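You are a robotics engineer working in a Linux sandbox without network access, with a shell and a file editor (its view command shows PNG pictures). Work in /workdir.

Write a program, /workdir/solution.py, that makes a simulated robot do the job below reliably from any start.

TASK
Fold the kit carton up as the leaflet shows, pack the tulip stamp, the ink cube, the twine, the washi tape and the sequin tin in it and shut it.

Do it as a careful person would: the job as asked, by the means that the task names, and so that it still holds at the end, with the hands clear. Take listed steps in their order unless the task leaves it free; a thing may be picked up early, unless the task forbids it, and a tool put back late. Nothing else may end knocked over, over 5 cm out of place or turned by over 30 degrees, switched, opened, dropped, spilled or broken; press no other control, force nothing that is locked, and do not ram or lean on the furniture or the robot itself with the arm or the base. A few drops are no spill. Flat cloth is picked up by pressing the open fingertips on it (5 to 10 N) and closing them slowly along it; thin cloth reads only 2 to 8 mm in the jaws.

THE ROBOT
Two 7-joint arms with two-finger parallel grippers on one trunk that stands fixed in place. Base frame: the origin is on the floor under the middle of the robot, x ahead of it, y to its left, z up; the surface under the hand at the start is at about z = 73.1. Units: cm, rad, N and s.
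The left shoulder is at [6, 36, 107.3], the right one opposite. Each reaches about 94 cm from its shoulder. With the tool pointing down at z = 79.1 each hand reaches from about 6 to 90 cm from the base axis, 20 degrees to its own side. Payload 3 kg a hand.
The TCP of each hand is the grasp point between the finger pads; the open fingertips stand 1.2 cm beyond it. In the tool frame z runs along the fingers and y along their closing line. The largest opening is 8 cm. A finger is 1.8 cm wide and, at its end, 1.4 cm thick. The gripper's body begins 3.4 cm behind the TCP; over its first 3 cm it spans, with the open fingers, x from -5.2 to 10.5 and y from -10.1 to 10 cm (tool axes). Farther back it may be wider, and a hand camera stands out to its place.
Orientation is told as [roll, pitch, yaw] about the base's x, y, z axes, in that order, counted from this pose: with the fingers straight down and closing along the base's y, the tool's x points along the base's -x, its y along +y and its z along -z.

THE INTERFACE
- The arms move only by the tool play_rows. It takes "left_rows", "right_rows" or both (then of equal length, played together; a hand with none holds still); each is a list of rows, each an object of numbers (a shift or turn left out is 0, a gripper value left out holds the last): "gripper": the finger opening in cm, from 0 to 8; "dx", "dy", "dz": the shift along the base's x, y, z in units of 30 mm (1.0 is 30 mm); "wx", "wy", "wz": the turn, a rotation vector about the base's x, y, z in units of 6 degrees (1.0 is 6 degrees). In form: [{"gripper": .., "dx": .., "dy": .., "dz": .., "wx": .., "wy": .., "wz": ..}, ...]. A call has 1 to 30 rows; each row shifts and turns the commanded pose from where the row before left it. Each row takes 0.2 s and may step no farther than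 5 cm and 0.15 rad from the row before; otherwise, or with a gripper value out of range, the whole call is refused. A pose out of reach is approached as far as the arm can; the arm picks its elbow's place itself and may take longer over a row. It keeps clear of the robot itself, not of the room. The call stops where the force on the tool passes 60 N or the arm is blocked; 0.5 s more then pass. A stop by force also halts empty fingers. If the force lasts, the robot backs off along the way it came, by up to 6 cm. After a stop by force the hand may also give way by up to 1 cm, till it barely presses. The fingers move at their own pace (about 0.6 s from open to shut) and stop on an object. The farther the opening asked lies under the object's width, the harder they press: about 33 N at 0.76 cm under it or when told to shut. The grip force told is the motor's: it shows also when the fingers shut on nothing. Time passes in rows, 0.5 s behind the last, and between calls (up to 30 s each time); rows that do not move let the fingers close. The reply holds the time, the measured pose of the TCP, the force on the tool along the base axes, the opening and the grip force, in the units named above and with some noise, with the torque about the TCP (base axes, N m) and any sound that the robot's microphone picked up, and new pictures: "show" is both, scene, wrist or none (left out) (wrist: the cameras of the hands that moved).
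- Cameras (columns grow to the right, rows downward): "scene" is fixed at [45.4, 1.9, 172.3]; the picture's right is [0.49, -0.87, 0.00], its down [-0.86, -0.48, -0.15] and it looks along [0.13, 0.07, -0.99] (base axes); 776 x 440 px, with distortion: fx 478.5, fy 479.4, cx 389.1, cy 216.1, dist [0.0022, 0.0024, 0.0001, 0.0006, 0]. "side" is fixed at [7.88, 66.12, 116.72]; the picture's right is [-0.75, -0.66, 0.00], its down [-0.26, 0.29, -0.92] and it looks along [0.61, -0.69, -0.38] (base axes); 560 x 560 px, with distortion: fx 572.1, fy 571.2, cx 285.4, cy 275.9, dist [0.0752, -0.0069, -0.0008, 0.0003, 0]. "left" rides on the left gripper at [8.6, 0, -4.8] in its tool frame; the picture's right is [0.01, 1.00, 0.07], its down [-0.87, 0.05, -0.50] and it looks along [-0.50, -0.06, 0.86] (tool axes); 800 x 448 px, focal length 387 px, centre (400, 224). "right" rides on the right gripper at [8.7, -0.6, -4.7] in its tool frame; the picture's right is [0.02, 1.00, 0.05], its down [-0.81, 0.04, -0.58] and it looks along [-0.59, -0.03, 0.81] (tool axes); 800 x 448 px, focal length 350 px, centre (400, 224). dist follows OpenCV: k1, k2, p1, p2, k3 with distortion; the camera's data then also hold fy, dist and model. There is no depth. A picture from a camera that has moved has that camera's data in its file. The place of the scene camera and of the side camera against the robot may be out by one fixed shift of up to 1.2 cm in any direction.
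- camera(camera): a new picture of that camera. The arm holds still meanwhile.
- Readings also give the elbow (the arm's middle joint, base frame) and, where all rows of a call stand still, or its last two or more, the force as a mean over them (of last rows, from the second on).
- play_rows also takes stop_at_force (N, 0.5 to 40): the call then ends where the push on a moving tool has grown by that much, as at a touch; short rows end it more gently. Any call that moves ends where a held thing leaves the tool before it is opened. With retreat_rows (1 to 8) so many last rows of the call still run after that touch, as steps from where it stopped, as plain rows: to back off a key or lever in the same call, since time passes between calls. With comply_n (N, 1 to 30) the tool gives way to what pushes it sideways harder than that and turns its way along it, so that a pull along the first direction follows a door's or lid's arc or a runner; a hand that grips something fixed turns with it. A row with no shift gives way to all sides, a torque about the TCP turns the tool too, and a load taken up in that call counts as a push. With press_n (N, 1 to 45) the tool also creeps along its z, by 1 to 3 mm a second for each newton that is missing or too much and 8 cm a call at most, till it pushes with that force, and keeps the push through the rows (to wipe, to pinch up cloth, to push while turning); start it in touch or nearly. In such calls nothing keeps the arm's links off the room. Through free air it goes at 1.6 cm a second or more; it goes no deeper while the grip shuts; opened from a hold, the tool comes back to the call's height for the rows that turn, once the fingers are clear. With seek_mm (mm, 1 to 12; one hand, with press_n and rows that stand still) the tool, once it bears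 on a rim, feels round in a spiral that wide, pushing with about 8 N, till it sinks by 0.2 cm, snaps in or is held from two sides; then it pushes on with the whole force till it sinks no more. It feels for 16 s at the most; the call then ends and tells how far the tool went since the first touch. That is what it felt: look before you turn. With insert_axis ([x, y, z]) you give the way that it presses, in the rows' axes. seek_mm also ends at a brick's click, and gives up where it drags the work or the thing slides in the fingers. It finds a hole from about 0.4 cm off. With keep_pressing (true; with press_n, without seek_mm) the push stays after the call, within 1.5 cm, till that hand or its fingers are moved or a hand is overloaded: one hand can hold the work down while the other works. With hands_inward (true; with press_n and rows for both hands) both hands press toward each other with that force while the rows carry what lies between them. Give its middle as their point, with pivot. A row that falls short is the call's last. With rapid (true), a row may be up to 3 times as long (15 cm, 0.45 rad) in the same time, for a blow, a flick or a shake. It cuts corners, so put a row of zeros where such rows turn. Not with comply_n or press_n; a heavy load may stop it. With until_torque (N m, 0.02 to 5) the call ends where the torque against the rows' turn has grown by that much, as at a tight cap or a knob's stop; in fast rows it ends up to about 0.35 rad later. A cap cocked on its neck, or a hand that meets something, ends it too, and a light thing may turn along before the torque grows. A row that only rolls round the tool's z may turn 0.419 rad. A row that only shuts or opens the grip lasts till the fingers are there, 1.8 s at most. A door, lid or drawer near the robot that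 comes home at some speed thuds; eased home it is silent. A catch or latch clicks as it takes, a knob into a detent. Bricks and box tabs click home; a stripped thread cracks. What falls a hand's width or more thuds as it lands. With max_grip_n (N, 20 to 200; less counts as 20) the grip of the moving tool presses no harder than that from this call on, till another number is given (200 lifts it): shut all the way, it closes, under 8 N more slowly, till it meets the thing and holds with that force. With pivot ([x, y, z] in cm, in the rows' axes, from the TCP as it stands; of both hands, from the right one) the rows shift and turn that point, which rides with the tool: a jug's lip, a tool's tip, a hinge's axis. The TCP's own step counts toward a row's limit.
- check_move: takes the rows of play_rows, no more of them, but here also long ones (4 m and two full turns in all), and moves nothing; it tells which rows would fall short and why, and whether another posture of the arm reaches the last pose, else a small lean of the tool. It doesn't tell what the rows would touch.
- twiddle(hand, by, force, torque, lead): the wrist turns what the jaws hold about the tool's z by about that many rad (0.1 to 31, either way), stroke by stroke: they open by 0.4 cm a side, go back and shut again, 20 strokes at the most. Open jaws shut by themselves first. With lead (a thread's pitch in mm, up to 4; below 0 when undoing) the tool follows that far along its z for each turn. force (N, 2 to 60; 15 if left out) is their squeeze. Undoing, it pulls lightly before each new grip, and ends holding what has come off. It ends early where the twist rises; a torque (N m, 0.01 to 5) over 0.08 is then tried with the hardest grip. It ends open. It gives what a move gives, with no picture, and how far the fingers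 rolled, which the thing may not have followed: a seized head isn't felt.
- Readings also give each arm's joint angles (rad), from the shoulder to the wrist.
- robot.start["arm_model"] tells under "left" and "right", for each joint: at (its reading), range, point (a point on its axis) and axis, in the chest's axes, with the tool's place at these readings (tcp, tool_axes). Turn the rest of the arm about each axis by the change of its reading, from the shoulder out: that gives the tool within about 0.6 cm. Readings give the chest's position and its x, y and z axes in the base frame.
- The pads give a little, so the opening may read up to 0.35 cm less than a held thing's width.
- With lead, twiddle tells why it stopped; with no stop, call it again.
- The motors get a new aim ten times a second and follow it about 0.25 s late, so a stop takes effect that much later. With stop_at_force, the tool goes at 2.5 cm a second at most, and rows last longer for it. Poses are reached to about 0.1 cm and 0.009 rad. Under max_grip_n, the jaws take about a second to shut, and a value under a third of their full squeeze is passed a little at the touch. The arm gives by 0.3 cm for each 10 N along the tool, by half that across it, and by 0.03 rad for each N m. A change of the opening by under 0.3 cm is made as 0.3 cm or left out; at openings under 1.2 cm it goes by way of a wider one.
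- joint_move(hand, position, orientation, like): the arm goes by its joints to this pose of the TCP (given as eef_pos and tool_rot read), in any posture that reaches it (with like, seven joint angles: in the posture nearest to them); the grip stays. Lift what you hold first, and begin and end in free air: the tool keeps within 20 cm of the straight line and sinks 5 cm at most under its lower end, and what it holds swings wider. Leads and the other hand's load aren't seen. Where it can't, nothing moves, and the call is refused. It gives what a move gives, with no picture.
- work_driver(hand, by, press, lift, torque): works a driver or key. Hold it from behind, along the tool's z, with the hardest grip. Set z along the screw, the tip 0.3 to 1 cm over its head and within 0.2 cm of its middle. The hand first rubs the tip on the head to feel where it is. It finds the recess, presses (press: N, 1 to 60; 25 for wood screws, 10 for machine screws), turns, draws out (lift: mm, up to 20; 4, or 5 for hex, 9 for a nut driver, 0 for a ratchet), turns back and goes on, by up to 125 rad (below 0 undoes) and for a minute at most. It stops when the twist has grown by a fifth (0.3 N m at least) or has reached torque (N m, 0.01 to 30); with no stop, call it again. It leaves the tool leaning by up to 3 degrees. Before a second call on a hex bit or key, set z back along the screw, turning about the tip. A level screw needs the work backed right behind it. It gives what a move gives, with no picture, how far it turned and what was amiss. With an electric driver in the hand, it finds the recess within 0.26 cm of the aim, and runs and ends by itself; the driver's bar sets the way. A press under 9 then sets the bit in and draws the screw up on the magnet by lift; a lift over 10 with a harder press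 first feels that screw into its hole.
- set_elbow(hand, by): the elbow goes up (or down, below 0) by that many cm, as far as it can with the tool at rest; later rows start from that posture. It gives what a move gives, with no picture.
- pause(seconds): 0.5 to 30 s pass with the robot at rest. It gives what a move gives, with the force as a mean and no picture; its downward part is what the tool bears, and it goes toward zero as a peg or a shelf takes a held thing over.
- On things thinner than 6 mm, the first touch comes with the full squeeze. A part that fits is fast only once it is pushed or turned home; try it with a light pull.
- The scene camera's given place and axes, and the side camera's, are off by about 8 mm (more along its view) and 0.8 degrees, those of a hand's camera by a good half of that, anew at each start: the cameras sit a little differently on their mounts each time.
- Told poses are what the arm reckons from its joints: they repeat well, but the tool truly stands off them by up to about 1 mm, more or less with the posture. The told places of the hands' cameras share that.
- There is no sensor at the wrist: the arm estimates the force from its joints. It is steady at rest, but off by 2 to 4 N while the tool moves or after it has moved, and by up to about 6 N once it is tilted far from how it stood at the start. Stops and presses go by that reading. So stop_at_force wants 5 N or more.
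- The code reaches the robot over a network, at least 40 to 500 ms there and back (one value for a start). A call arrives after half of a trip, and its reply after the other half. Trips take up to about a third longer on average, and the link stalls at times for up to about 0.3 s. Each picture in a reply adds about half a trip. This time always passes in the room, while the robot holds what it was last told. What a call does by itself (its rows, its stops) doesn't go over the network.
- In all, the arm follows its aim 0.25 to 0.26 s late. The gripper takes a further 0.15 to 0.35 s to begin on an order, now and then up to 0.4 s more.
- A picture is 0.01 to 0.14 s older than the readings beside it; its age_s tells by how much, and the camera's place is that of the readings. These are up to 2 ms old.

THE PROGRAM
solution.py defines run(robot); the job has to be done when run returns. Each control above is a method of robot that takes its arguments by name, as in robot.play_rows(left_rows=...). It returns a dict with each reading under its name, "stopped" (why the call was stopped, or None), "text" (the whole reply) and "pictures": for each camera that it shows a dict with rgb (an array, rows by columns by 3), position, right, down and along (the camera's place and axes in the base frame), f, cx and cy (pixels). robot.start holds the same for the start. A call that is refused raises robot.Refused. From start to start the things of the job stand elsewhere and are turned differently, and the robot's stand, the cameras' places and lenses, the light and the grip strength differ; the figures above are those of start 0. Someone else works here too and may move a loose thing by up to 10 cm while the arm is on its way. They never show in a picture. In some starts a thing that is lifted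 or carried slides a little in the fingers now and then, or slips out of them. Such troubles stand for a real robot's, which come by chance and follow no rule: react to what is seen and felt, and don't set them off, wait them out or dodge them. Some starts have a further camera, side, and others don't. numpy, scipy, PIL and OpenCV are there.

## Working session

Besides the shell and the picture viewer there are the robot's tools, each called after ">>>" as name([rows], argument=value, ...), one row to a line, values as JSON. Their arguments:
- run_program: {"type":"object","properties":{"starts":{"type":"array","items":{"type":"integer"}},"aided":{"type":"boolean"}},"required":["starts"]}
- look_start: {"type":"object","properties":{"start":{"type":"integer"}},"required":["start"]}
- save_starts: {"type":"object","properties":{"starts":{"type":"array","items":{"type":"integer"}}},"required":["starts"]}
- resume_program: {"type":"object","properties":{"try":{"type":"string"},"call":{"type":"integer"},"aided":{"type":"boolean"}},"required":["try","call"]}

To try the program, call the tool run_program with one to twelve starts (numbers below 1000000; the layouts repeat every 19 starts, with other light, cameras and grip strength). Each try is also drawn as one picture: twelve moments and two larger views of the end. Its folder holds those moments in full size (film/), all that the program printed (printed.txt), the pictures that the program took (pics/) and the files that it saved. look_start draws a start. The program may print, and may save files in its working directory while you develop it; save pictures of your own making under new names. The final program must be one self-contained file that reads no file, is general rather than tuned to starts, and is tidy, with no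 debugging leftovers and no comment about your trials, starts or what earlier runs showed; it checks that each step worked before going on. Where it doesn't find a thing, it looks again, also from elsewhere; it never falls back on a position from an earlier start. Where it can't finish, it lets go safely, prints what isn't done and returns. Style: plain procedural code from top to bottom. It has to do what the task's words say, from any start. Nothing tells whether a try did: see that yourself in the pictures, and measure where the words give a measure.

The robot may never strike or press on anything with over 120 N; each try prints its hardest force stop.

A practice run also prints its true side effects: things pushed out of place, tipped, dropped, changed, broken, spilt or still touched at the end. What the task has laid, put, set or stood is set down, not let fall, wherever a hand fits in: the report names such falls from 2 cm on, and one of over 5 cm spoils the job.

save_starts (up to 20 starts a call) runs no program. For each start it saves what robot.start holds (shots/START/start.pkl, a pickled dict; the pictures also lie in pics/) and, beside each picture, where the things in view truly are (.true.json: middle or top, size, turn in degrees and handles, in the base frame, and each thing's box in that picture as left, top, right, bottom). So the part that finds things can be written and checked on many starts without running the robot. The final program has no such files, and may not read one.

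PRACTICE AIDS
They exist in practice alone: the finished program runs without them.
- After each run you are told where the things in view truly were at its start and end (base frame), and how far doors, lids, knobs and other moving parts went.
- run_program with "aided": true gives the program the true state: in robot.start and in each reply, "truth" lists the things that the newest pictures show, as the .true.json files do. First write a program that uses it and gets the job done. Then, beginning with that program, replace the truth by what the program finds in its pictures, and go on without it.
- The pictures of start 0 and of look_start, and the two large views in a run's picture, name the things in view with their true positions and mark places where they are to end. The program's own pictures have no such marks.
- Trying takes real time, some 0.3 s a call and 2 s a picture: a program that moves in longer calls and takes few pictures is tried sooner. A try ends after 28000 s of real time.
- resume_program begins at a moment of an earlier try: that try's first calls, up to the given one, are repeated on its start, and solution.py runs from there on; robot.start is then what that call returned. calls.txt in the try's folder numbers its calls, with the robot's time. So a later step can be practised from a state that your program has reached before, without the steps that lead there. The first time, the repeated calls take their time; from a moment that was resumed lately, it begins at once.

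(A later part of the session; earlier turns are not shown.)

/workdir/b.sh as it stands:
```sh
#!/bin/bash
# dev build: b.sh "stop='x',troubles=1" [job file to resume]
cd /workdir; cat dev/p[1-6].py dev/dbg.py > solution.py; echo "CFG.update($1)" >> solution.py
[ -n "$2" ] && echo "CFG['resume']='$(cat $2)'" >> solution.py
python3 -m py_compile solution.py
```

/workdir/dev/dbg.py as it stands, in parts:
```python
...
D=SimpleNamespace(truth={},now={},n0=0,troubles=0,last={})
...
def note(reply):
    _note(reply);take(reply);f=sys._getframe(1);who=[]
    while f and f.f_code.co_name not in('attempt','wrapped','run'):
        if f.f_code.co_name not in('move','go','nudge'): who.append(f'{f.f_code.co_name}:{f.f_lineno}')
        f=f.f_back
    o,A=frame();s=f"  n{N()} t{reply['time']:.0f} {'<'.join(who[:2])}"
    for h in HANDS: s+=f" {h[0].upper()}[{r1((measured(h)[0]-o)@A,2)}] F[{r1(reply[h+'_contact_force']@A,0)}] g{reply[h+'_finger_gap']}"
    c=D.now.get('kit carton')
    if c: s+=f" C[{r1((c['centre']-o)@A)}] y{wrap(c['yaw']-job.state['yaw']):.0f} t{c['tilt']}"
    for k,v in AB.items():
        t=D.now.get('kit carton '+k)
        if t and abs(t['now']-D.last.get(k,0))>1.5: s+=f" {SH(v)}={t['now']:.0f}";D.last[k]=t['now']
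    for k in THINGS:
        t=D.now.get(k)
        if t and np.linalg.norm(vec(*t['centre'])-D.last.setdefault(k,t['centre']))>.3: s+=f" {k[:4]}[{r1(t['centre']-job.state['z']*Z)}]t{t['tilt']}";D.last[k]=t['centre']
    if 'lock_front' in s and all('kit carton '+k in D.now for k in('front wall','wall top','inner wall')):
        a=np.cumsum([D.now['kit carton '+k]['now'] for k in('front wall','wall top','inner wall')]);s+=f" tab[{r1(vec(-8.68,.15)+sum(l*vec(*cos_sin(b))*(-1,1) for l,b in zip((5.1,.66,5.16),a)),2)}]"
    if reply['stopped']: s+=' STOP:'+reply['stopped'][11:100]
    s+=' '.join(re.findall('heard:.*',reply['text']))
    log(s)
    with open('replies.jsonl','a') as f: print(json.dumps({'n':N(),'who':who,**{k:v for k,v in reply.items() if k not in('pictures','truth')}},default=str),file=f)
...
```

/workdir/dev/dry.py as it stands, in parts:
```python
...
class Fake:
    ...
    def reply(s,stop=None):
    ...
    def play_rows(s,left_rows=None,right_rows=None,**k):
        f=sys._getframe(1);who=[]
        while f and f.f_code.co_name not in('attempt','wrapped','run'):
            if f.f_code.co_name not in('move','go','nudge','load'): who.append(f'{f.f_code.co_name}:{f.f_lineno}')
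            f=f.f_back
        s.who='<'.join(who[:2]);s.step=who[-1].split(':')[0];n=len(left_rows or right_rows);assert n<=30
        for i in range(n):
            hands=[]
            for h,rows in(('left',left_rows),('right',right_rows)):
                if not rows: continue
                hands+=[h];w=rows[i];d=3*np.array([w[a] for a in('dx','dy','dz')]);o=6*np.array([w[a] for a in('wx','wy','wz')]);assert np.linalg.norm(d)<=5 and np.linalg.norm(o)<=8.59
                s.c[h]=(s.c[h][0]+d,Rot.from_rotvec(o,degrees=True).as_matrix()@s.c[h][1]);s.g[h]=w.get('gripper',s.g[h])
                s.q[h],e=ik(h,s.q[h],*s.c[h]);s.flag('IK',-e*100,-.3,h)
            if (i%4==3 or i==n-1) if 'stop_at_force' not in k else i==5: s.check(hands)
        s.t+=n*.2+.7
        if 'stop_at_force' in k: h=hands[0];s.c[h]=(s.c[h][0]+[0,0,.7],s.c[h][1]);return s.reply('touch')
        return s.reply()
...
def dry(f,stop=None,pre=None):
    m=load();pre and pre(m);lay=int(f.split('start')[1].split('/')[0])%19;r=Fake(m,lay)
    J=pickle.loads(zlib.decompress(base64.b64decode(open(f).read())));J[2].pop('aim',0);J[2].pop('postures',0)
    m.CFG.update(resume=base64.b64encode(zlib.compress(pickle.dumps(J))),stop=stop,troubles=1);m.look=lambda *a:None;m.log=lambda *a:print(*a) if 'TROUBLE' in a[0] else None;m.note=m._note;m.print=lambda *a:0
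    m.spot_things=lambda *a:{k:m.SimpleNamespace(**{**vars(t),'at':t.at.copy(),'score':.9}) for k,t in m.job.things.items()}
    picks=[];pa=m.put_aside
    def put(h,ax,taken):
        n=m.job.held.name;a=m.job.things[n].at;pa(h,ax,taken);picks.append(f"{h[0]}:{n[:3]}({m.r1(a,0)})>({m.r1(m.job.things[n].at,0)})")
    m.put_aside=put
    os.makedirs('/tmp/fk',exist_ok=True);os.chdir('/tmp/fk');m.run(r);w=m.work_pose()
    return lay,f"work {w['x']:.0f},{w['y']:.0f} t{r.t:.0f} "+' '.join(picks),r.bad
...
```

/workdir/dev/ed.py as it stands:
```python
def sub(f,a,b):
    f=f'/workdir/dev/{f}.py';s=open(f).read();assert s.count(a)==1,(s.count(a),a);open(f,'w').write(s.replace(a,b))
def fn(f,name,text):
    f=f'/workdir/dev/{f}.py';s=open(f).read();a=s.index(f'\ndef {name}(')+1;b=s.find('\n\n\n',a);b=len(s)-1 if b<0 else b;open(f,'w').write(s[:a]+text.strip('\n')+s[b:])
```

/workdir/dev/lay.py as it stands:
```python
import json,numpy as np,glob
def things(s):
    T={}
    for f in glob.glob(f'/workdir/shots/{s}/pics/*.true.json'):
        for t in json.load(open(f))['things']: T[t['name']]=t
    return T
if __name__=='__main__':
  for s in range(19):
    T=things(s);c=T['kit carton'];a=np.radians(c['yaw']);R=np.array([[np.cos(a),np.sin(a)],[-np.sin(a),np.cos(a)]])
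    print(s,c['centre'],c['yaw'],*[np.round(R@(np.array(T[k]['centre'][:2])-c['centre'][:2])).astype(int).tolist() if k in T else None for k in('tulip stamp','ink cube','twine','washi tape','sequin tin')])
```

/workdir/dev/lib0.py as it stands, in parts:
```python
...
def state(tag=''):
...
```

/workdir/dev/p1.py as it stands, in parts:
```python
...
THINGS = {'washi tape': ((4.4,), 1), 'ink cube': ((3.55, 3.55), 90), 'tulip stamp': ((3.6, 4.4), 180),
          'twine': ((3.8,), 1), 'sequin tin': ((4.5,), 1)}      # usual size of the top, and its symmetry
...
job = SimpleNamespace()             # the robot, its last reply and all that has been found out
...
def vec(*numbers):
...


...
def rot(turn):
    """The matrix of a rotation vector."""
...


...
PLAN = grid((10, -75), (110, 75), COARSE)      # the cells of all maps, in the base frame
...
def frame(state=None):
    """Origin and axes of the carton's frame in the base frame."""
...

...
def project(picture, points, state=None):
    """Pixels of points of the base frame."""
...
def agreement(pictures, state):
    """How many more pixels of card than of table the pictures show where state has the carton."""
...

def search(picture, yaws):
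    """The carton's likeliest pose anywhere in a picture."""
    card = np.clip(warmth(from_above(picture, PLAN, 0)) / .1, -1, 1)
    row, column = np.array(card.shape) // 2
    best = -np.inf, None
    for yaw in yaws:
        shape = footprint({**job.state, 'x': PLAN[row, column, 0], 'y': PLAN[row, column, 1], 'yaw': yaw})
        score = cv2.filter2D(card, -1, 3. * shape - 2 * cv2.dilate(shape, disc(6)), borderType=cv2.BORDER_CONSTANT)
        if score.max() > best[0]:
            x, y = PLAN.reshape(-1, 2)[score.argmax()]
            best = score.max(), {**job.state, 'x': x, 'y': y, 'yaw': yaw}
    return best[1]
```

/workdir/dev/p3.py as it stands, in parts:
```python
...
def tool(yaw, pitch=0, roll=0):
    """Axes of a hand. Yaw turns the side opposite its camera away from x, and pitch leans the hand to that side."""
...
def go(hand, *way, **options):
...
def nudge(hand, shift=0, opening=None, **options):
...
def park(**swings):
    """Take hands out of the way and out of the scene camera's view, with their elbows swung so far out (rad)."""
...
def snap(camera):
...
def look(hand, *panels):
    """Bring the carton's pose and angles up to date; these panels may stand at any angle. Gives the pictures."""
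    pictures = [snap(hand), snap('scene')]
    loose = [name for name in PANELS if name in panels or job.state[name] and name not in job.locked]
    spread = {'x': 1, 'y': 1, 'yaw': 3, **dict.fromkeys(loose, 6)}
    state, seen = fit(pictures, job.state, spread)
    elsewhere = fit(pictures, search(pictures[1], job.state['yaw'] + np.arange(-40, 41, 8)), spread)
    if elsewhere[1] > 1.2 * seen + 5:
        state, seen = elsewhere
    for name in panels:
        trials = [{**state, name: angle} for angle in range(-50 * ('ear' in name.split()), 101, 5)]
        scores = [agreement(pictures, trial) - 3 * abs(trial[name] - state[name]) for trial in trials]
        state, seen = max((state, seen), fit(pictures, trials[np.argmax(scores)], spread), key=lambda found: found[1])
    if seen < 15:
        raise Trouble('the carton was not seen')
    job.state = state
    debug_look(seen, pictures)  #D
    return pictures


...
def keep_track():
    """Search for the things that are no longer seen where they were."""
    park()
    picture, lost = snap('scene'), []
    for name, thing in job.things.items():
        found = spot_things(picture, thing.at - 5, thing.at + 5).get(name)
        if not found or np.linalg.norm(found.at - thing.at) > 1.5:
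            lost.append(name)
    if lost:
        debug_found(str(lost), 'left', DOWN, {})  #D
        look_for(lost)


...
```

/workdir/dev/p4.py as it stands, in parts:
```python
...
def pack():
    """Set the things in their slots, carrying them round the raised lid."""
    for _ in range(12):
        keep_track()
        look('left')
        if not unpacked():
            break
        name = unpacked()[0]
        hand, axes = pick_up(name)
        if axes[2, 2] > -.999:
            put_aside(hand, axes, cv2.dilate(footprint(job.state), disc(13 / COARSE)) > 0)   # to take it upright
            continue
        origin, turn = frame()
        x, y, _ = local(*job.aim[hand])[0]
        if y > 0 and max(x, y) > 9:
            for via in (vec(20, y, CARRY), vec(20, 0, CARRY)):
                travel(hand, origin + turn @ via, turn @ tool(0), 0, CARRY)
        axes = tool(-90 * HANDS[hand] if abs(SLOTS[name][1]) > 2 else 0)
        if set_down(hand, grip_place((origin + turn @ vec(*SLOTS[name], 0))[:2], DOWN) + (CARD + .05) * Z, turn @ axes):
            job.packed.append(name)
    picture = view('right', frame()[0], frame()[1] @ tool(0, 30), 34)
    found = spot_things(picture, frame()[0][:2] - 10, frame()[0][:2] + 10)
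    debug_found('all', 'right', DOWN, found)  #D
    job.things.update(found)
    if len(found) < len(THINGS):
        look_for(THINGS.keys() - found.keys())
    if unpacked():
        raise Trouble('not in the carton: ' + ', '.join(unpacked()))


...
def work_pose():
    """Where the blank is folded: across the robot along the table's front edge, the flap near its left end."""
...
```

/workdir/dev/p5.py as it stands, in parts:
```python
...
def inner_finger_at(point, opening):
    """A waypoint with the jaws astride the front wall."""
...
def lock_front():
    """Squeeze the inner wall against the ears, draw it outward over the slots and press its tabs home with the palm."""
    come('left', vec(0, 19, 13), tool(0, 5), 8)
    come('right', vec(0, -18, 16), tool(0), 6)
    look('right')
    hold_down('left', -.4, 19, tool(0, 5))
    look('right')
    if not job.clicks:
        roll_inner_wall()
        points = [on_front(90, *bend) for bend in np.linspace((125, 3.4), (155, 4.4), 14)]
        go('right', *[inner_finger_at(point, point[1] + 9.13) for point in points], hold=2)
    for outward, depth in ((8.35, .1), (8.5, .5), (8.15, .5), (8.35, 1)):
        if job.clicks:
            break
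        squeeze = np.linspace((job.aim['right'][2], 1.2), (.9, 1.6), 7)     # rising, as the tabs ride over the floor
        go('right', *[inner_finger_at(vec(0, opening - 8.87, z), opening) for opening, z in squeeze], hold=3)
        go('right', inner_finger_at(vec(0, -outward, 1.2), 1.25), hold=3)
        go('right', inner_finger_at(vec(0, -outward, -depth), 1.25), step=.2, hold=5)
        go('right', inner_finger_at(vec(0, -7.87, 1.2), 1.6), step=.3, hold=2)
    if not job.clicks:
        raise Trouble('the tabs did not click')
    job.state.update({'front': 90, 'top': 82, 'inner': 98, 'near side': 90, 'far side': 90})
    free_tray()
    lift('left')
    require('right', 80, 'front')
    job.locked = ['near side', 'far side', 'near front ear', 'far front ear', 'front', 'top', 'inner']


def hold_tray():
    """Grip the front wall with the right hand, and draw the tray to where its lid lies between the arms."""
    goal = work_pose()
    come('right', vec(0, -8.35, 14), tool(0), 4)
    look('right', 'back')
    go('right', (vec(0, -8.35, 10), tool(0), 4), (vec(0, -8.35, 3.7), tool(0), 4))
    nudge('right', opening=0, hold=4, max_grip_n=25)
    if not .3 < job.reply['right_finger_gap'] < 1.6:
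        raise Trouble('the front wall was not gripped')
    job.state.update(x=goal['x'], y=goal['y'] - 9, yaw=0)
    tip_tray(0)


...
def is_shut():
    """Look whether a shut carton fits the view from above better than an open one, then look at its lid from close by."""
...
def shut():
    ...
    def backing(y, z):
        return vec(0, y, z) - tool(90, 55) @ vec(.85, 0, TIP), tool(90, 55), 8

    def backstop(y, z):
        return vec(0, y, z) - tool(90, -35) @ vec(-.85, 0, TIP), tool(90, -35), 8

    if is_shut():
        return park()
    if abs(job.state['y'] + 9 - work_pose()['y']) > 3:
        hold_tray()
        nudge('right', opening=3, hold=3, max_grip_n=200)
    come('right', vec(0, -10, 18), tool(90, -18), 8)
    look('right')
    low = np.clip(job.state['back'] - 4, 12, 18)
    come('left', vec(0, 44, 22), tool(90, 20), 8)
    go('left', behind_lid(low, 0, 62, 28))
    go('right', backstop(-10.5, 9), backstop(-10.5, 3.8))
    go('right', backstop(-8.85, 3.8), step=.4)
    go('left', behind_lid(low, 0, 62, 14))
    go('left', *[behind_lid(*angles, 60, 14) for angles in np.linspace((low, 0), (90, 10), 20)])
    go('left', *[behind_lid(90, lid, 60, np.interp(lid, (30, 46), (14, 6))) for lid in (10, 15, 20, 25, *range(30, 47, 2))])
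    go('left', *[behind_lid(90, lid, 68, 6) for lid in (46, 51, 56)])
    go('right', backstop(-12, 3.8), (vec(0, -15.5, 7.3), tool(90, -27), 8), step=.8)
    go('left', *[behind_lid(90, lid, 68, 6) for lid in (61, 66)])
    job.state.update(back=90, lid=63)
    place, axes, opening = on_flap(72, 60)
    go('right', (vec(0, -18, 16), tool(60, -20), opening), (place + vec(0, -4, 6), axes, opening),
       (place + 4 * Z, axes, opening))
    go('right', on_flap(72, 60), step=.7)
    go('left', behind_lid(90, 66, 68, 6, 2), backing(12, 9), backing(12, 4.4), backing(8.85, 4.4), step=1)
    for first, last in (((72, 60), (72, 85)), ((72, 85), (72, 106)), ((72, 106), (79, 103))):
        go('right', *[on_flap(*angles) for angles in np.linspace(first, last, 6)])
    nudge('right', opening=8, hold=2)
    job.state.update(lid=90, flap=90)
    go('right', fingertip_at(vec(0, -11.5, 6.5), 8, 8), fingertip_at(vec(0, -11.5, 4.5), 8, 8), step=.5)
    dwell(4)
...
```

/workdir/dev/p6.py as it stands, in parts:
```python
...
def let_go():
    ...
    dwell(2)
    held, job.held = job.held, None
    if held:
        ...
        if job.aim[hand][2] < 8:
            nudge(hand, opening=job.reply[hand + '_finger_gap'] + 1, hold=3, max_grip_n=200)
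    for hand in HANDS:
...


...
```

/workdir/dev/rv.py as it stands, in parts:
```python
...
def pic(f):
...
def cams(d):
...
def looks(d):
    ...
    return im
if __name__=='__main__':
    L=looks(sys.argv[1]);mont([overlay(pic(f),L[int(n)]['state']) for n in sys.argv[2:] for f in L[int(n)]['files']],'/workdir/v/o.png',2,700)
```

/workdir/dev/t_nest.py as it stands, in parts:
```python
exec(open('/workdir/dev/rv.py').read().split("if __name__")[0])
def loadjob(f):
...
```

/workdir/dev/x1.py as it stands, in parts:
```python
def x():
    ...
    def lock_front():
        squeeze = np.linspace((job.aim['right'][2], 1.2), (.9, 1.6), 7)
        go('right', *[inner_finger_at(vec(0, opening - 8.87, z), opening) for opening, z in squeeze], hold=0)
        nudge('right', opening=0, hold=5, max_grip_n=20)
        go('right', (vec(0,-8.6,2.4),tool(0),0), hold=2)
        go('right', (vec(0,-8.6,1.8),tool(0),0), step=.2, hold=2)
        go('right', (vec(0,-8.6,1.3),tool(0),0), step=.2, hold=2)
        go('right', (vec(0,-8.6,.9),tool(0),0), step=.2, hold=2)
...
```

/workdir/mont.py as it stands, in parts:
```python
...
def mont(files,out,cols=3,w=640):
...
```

```bash
cd /workdir/dev && python3 - <<'F'
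from ed import *
sub('p5','''    for outward, depth in ((8.35, .1), (8.5, .5), (8.15, .5), (8.35, 1)):
''','''    for grip, depth in ((20, .3), (25, .5), (30, .7)):
''')
sub('p5','''for opening, z in squeeze], hold=3)
        go('right', inner_finger_at(vec(0, -outward, 1.2), 1.25), hold=3)
        go('right', inner_finger_at(vec(0, -outward, -depth), 1.25), step=.2, hold=5)
''','''for opening, z in squeeze], hold=0)
        nudge('right', opening=0, hold=5, max_grip_n=grip)
        go('right', inner_finger_at(vec(0, -8.6, 1.2), 0), inner_finger_at(vec(0, -8.6, -depth), 0), step=.2, hold=2)
        go('right', inner_finger_at(vec(0, -8.35, -depth), 1.25), step=.2, hold=5)
''')
sub('p5','"""Squeeze the inner wall against the ears, draw it outward over the slots and press its tabs home with the palm."""','"""Squeeze the inner wall against the ears, which brings its tabs over their slots, and press it home."""')
sub('p6','''nudge(hand, opening=job.reply[hand + '_finger_gap'] + 1, hold=3, max_grip_n=200)''','''nudge(hand, opening=8, hold=4, max_grip_n=200)''')
# limited re-search
sub('p1','''def search(picture, yaws):
    """The carton's likeliest pose anywhere in a picture."""
''','''def search(picture, yaws, radius=999):
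    """The carton's likeliest pose in a picture, within a radius of where it was."""
    beyond = np.linalg.norm(PLAN - frame()[0][:2], axis=-1) > radius
''')
sub('p1','''        if score.max() > best[0]:''','''        score[beyond] = -np.inf
        if score.max() > best[0]:''')
sub('p3','''job.state['yaw'] + np.arange(-40, 41, 8)), spread)
    if elsewhere[1] > 1.2 * seen + 5:''','''job.state['yaw'] + np.arange(-40, 41, 8), 14), spread)
    if elsewhere[1] > 1.2 * seen + 5 and agreement(pictures, elsewhere[0]) > agreement(pictures, state):''')
sub('p3','''    """Search for the things that are no longer seen where they were."""
    park()
    picture, lost = snap('scene'), []''','''    """Look at the carton from above, and search for the things that are no longer seen where they were."""
    park()
    picture, lost = look('left')[1], []''')
sub('p4','''        keep_track()
        look('left')
''','''        keep_track()
''')
sub('dbg','''    for k in THINGS:
        t=D.now.get(k)''','''    for k in [*THINGS,'model window wall','wall rack','carton leaflet']:
        t=D.now.get(k)''')
F
cd /workdir; ./b.sh "troubles=4"; cat > /tmp/t.py <<'F'
exec(open('/workdir/dev/rv.py').read().split("if __name__")[0])
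d='/workdir/runs/062_start68';C=cams(d);L=looks(d);job.state=L[136]['state'];ims=[]
steps=[int(f.split('_')[-1][:-4]) for f in sorted(glob.glob(d+'/job*'))]
for n in steps[1:]:
    k=min(k for k in C if k>=n-1 and 'scene' in C[k]);p=pic(C[k]);c=project(p,vec(65,-42,78)).astype(int)
    im=cv2.resize(p['rgb'][max(0,c[1]-80):c[1]+80,c[0]-100:c[0]+60,::-1],(400,400),interpolation=cv2.INTER_CUBIC);cv2.putText(im,str(k),(5,25),0,.8,(0,0,255),2)
    for s in(-9.65,9.65): q=(project(p,vec(67.7,-42.4,84.75)+s*rot(-19*Z)[:,0])-(c[0]-100,max(0,c[1]-80)))*2.5;cv2.circle(im,tuple(q.astype(int).tolist()),3,(0,0,255),-1)
    ims.append(im)
mont(ims,'/workdir/v/o.png',4,350)
F
python3 /tmp/t.py; grep STEP runs/062_start68/log.txt
```

```text
STEP 0 survey n3 t8 at 0.00,0.00,0.00,73.00
STEP 1 lay_out n41 t117 at 61.88,-15.24,337.60,73.14
STEP 2 raise_sides n149 t406 at 59.58,-3.65,356.44,73.14
STEP 3 fold_front_ears n219 t561 at 59.67,-3.78,356.38,73.14
STEP 4 fold_back_ears n249 t651 at 59.76,-3.77,356.33,73.14
STEP 5 raise_front n279 t742 at 59.90,-3.63,356.18,73.14
STEP 6 lock_front n312 t824 at 60.08,-3.71,356.87,73.14
STEP 7 raise_back n342 t905 at 60.14,-3.75,356.85,73.14
STEP 8 fold_wings n368 t984 at 59.19,-12.65,-0.10,73.14
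STEP 9 fold_flap n470 t1212 at 59.18,-12.60,-0.58,73.14
STEP 10 raise_back n499 t1289 at 59.18,-12.64,-0.81,73.14
STEP 11 pack n524 t1369 at 59.25,-12.54,-0.27,73.14
STEP 12 shut n632 t1628 at 59.28,-12.62,-0.26,73.14
```

View /workdir/v/o.png

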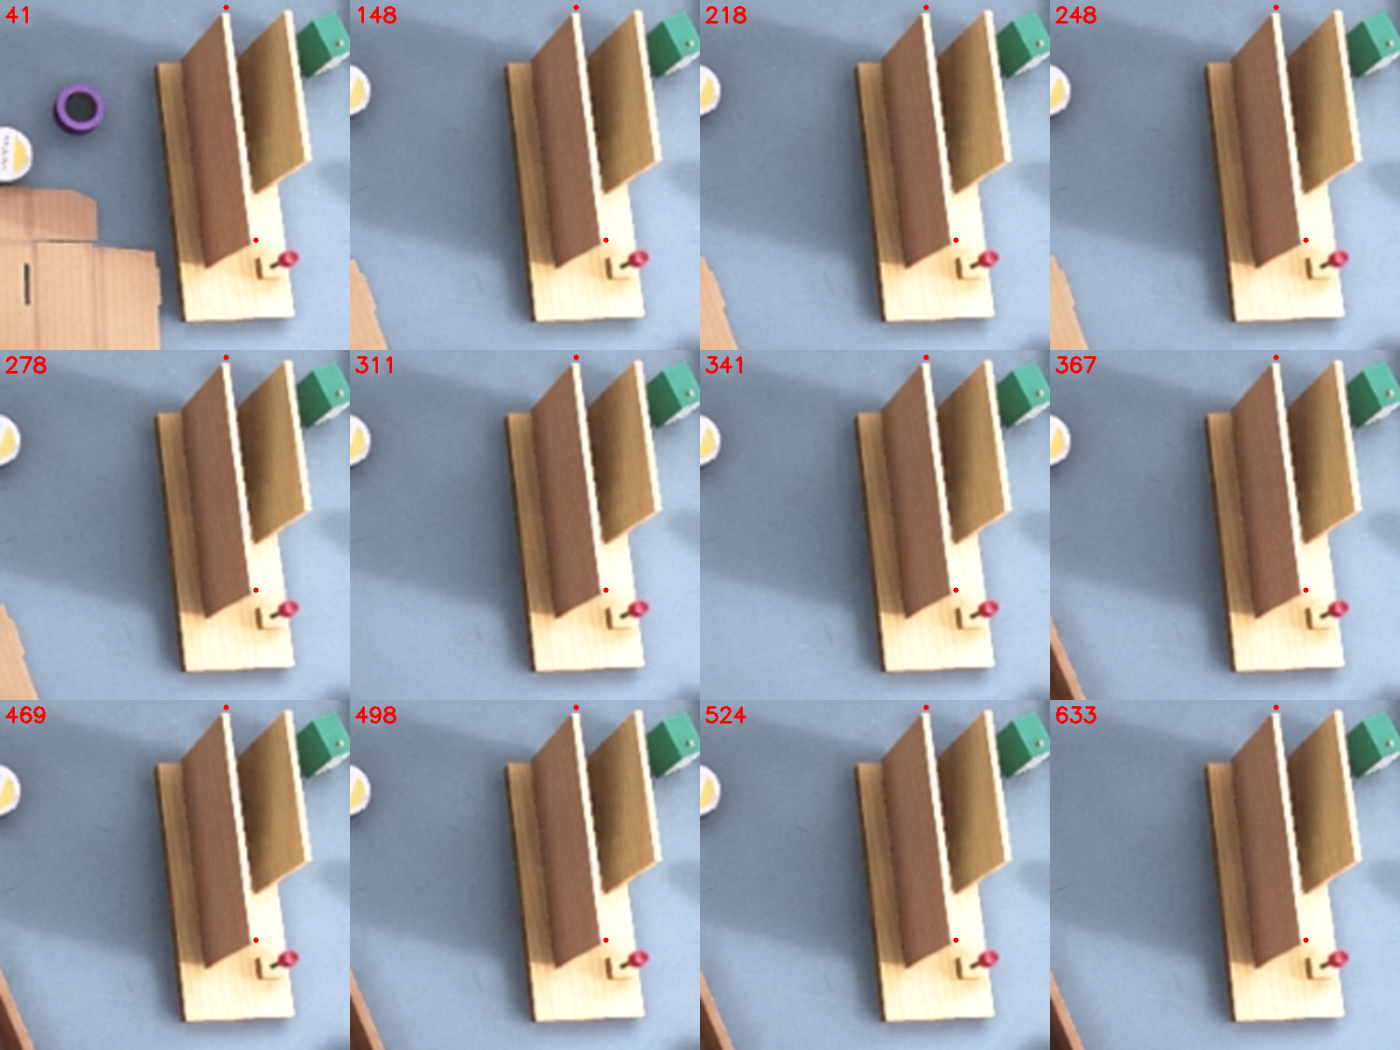

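```bash
cd /workdir && python3 - <<'F'
s=open('dev/dry.py').read()
s=s.replace("m.look=lambda *a:None;","m.look=lambda *a:[0,0];m.agreement=lambda p,s:-abs(s['lid']-getattr(m,'LIDNOW',0));")
s=s.replace("def run_dummy","def run_dummy")
s=s.replace("    picks=[];pa=m.put_aside\n","    sh=m.is_shut\n    def is_shut():\n        m.LIDNOW=m.job.state['lid'];r=sh();r or m.job.state.update(back=36,lid=2);return r\n    m.is_shut=is_shut\n    picks=[];pa=m.put_aside\n")
open('dev/dry.py','w').write(s)
F
export OMP_NUM_THREADS=1 OPENBLAS_NUM_THREADS=1; time python3 dev/dry.py none $(for d in runs/05[89]* runs/062*; do ls $d/job12* 2>/dev/null | head -1; done) 2>&1 | tail -40
```

```text
1 work 57,-4 t96 
2 work 52,-7 t97 
16 work 54,1 t98 
0 work 53,4 t98 
4 work 52,-5 t97 
5 work 52,-2 t98 
6 work 52,1 t100 
11 work 59,-4 t98 
7 work 52,-4 t98 
8 work 54,-6 t96 
9 work 59,-2 t100 
12 work 52,-1 t98 
shut:1332 card -0.41 lbbox flap @0.0,18.9,17.5 all
shut:1334 card -0.15 lbody2 near wing @-0.0,5.1,9.6 all
shut:1336 card -0.39 lbody2 near wing @-0.0,4.6,8.8 all
shut:1344 card -1.04 rbbox flap @-0.0,-5.4,7.7 all
shut:1345 card -1.04 rbbox flap @-0.0,-5.4,7.7 all
shut:1335 rack -0.26 rcam model window wall [11, 7, 9, 16]
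shut:1329 rack 0.28 rcam wall rack [11]
shut:1330 rack 0.87 rcam wall rack [11]
real	0m5.754s
user	0m10.408s
sys	0m0.212s
```

```bash
cd /workdir/dev && python3 - <<'F'
from ed import *
sub('p5','''def hold_tray():
    """Grip the front wall with the right hand, and draw the tray to where its lid lies between the arms."""
    goal = work_pose()
''','''def tray_pose():
    """Where the tray is finished: drawn a little to the right, so that its lid lies between the arms."""
    goal = work_pose()
    return {**goal, 'y': np.clip(-8, goal['y'] - 9, goal['y']), 'yaw': 0}


def hold_tray():
    """Grip the front wall with the right hand and draw the tray to its place."""
''')
sub('p5','''    job.state.update(x=goal['x'], y=goal['y'] - 9, yaw=0)
''','''    job.state = tray_pose()
''')
sub('p5',"abs(job.state['y'] + 9 - work_pose()['y']) > 3","np.linalg.norm(frame(tray_pose())[0] - frame()[0]) > 3")
sub('p5','''backstop(-12, 3.8), (vec(0, -15.5, 7.3), tool(90, -27), 8), step=.8)''','''backstop(-10.5, 3.8), (vec(0, -14.2, 7.3), tool(90, -27), 8), step=.8)''')
sub('p5','''    go('right', (vec(0, -18, 16), tool(60, -20), opening), (place + vec(0, -4, 6), axes, opening),
       (place + 4 * Z, axes, opening))''','''    go('right', (vec(0, -14.2, 16), tool(90, -27), opening), (place + vec(0, -4, 6), axes, opening),
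       (place + 4 * Z, axes, opening))''')
F
cd /workdir; ./b.sh "troubles=4"; export OMP_NUM_THREADS=1 OPENBLAS_NUM_THREADS=1; time python3 dev/dry.py none $(for d in runs/05[89]* runs/062*; do ls $d/job07* 2>/dev/null | head -1; done) 2>&1 | tail -50
```

```text
TROUBLE n524 the ink cube was not gripped
TROUBLE n440 the ink cube was not gripped
TROUBLE n494 the ink cube was not gripped
TROUBLE n485 the ink cube was not gripped
TROUBLE n426 the ink cube was not gripped
TROUBLE n449 the ink cube was not gripped
TROUBLE n458 the ink cube was not gripped
TROUBLE n540 the ink cube was not gripped
TROUBLE n464 the ink cube was not gripped
TROUBLE n431 the ink cube was not gripped
TROUBLE n502 the ink cube was not gripped
TROUBLE n470 the ink cube was not gripped
TROUBLE n434 the ink cube was not gripped
TROUBLE n529 the ink cube was not gripped
16 work 54,1 t398 
1 work 57,-4 t396 
2 work 52,-7 t395 
16 work 54,1 t397 
0 work 53,4 t396 
4 work 52,-5 t399 
5 work 52,-2 t396 
6 work 52,1 t397 
11 work 59,-4 t398 
7 work 52,-4 t396 
8 work 54,-6 t395 
9 work 59,-2 t400 
10 work 59,-1 t402 
12 work 52,-1 t394 
free_tray:1204<raise_back:1236 card -1.0 rbody inner @0.0,-8.4,0.9 all
lay_lid_back:1245<fold_wings:1254 card -1.09 lbody2 flap @0.0,28.4,5.7 all
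free_tray:1204<fold_wings:1255 card -1.0 rbody inner @0.0,-8.4,0.9 all
break_crease:990<fold_wings:1262 arms 1.2 ('body', 'bbox') all
free_tray:1204<fold_flap:1289 card -1.0 rbody inner @0.0,-8.4,0.9 all
raise_back:1229 card -0.55 lbody flap @0.0,28.7,3.4 all
raise_back:1234 card -0.63 lbbox flap @0.0,19.6,17.1 all
pick_up:732<pack:809 thing 0.27 ltip tulip stamp [1]
real	0m28.711s
user	0m48.656s
sys	0m0.235s
```

```bash
cd /workdir; sed -i "s/        if 'stop_at_force' in k: h=hands/        if k.get('stop_at_force',99)<9: h=hands/" dev/dry.py; export OMP_NUM_THREADS=1 OPENBLAS_NUM_THREADS=1; python3 dev/dry.py none $(for d in runs/05[89]* runs/062*; do ls $d/job07* 2>/dev/null | head -1; done) 2>&1 | grep -v "all$" | grep -v "^[0-9]* work"
```

```text
pick_up:732<pack:809 thing 0.27 ltip tulip stamp [1]
pick_up:734<pack:809 thing -0.31 lbbox sequin tin [10]
```

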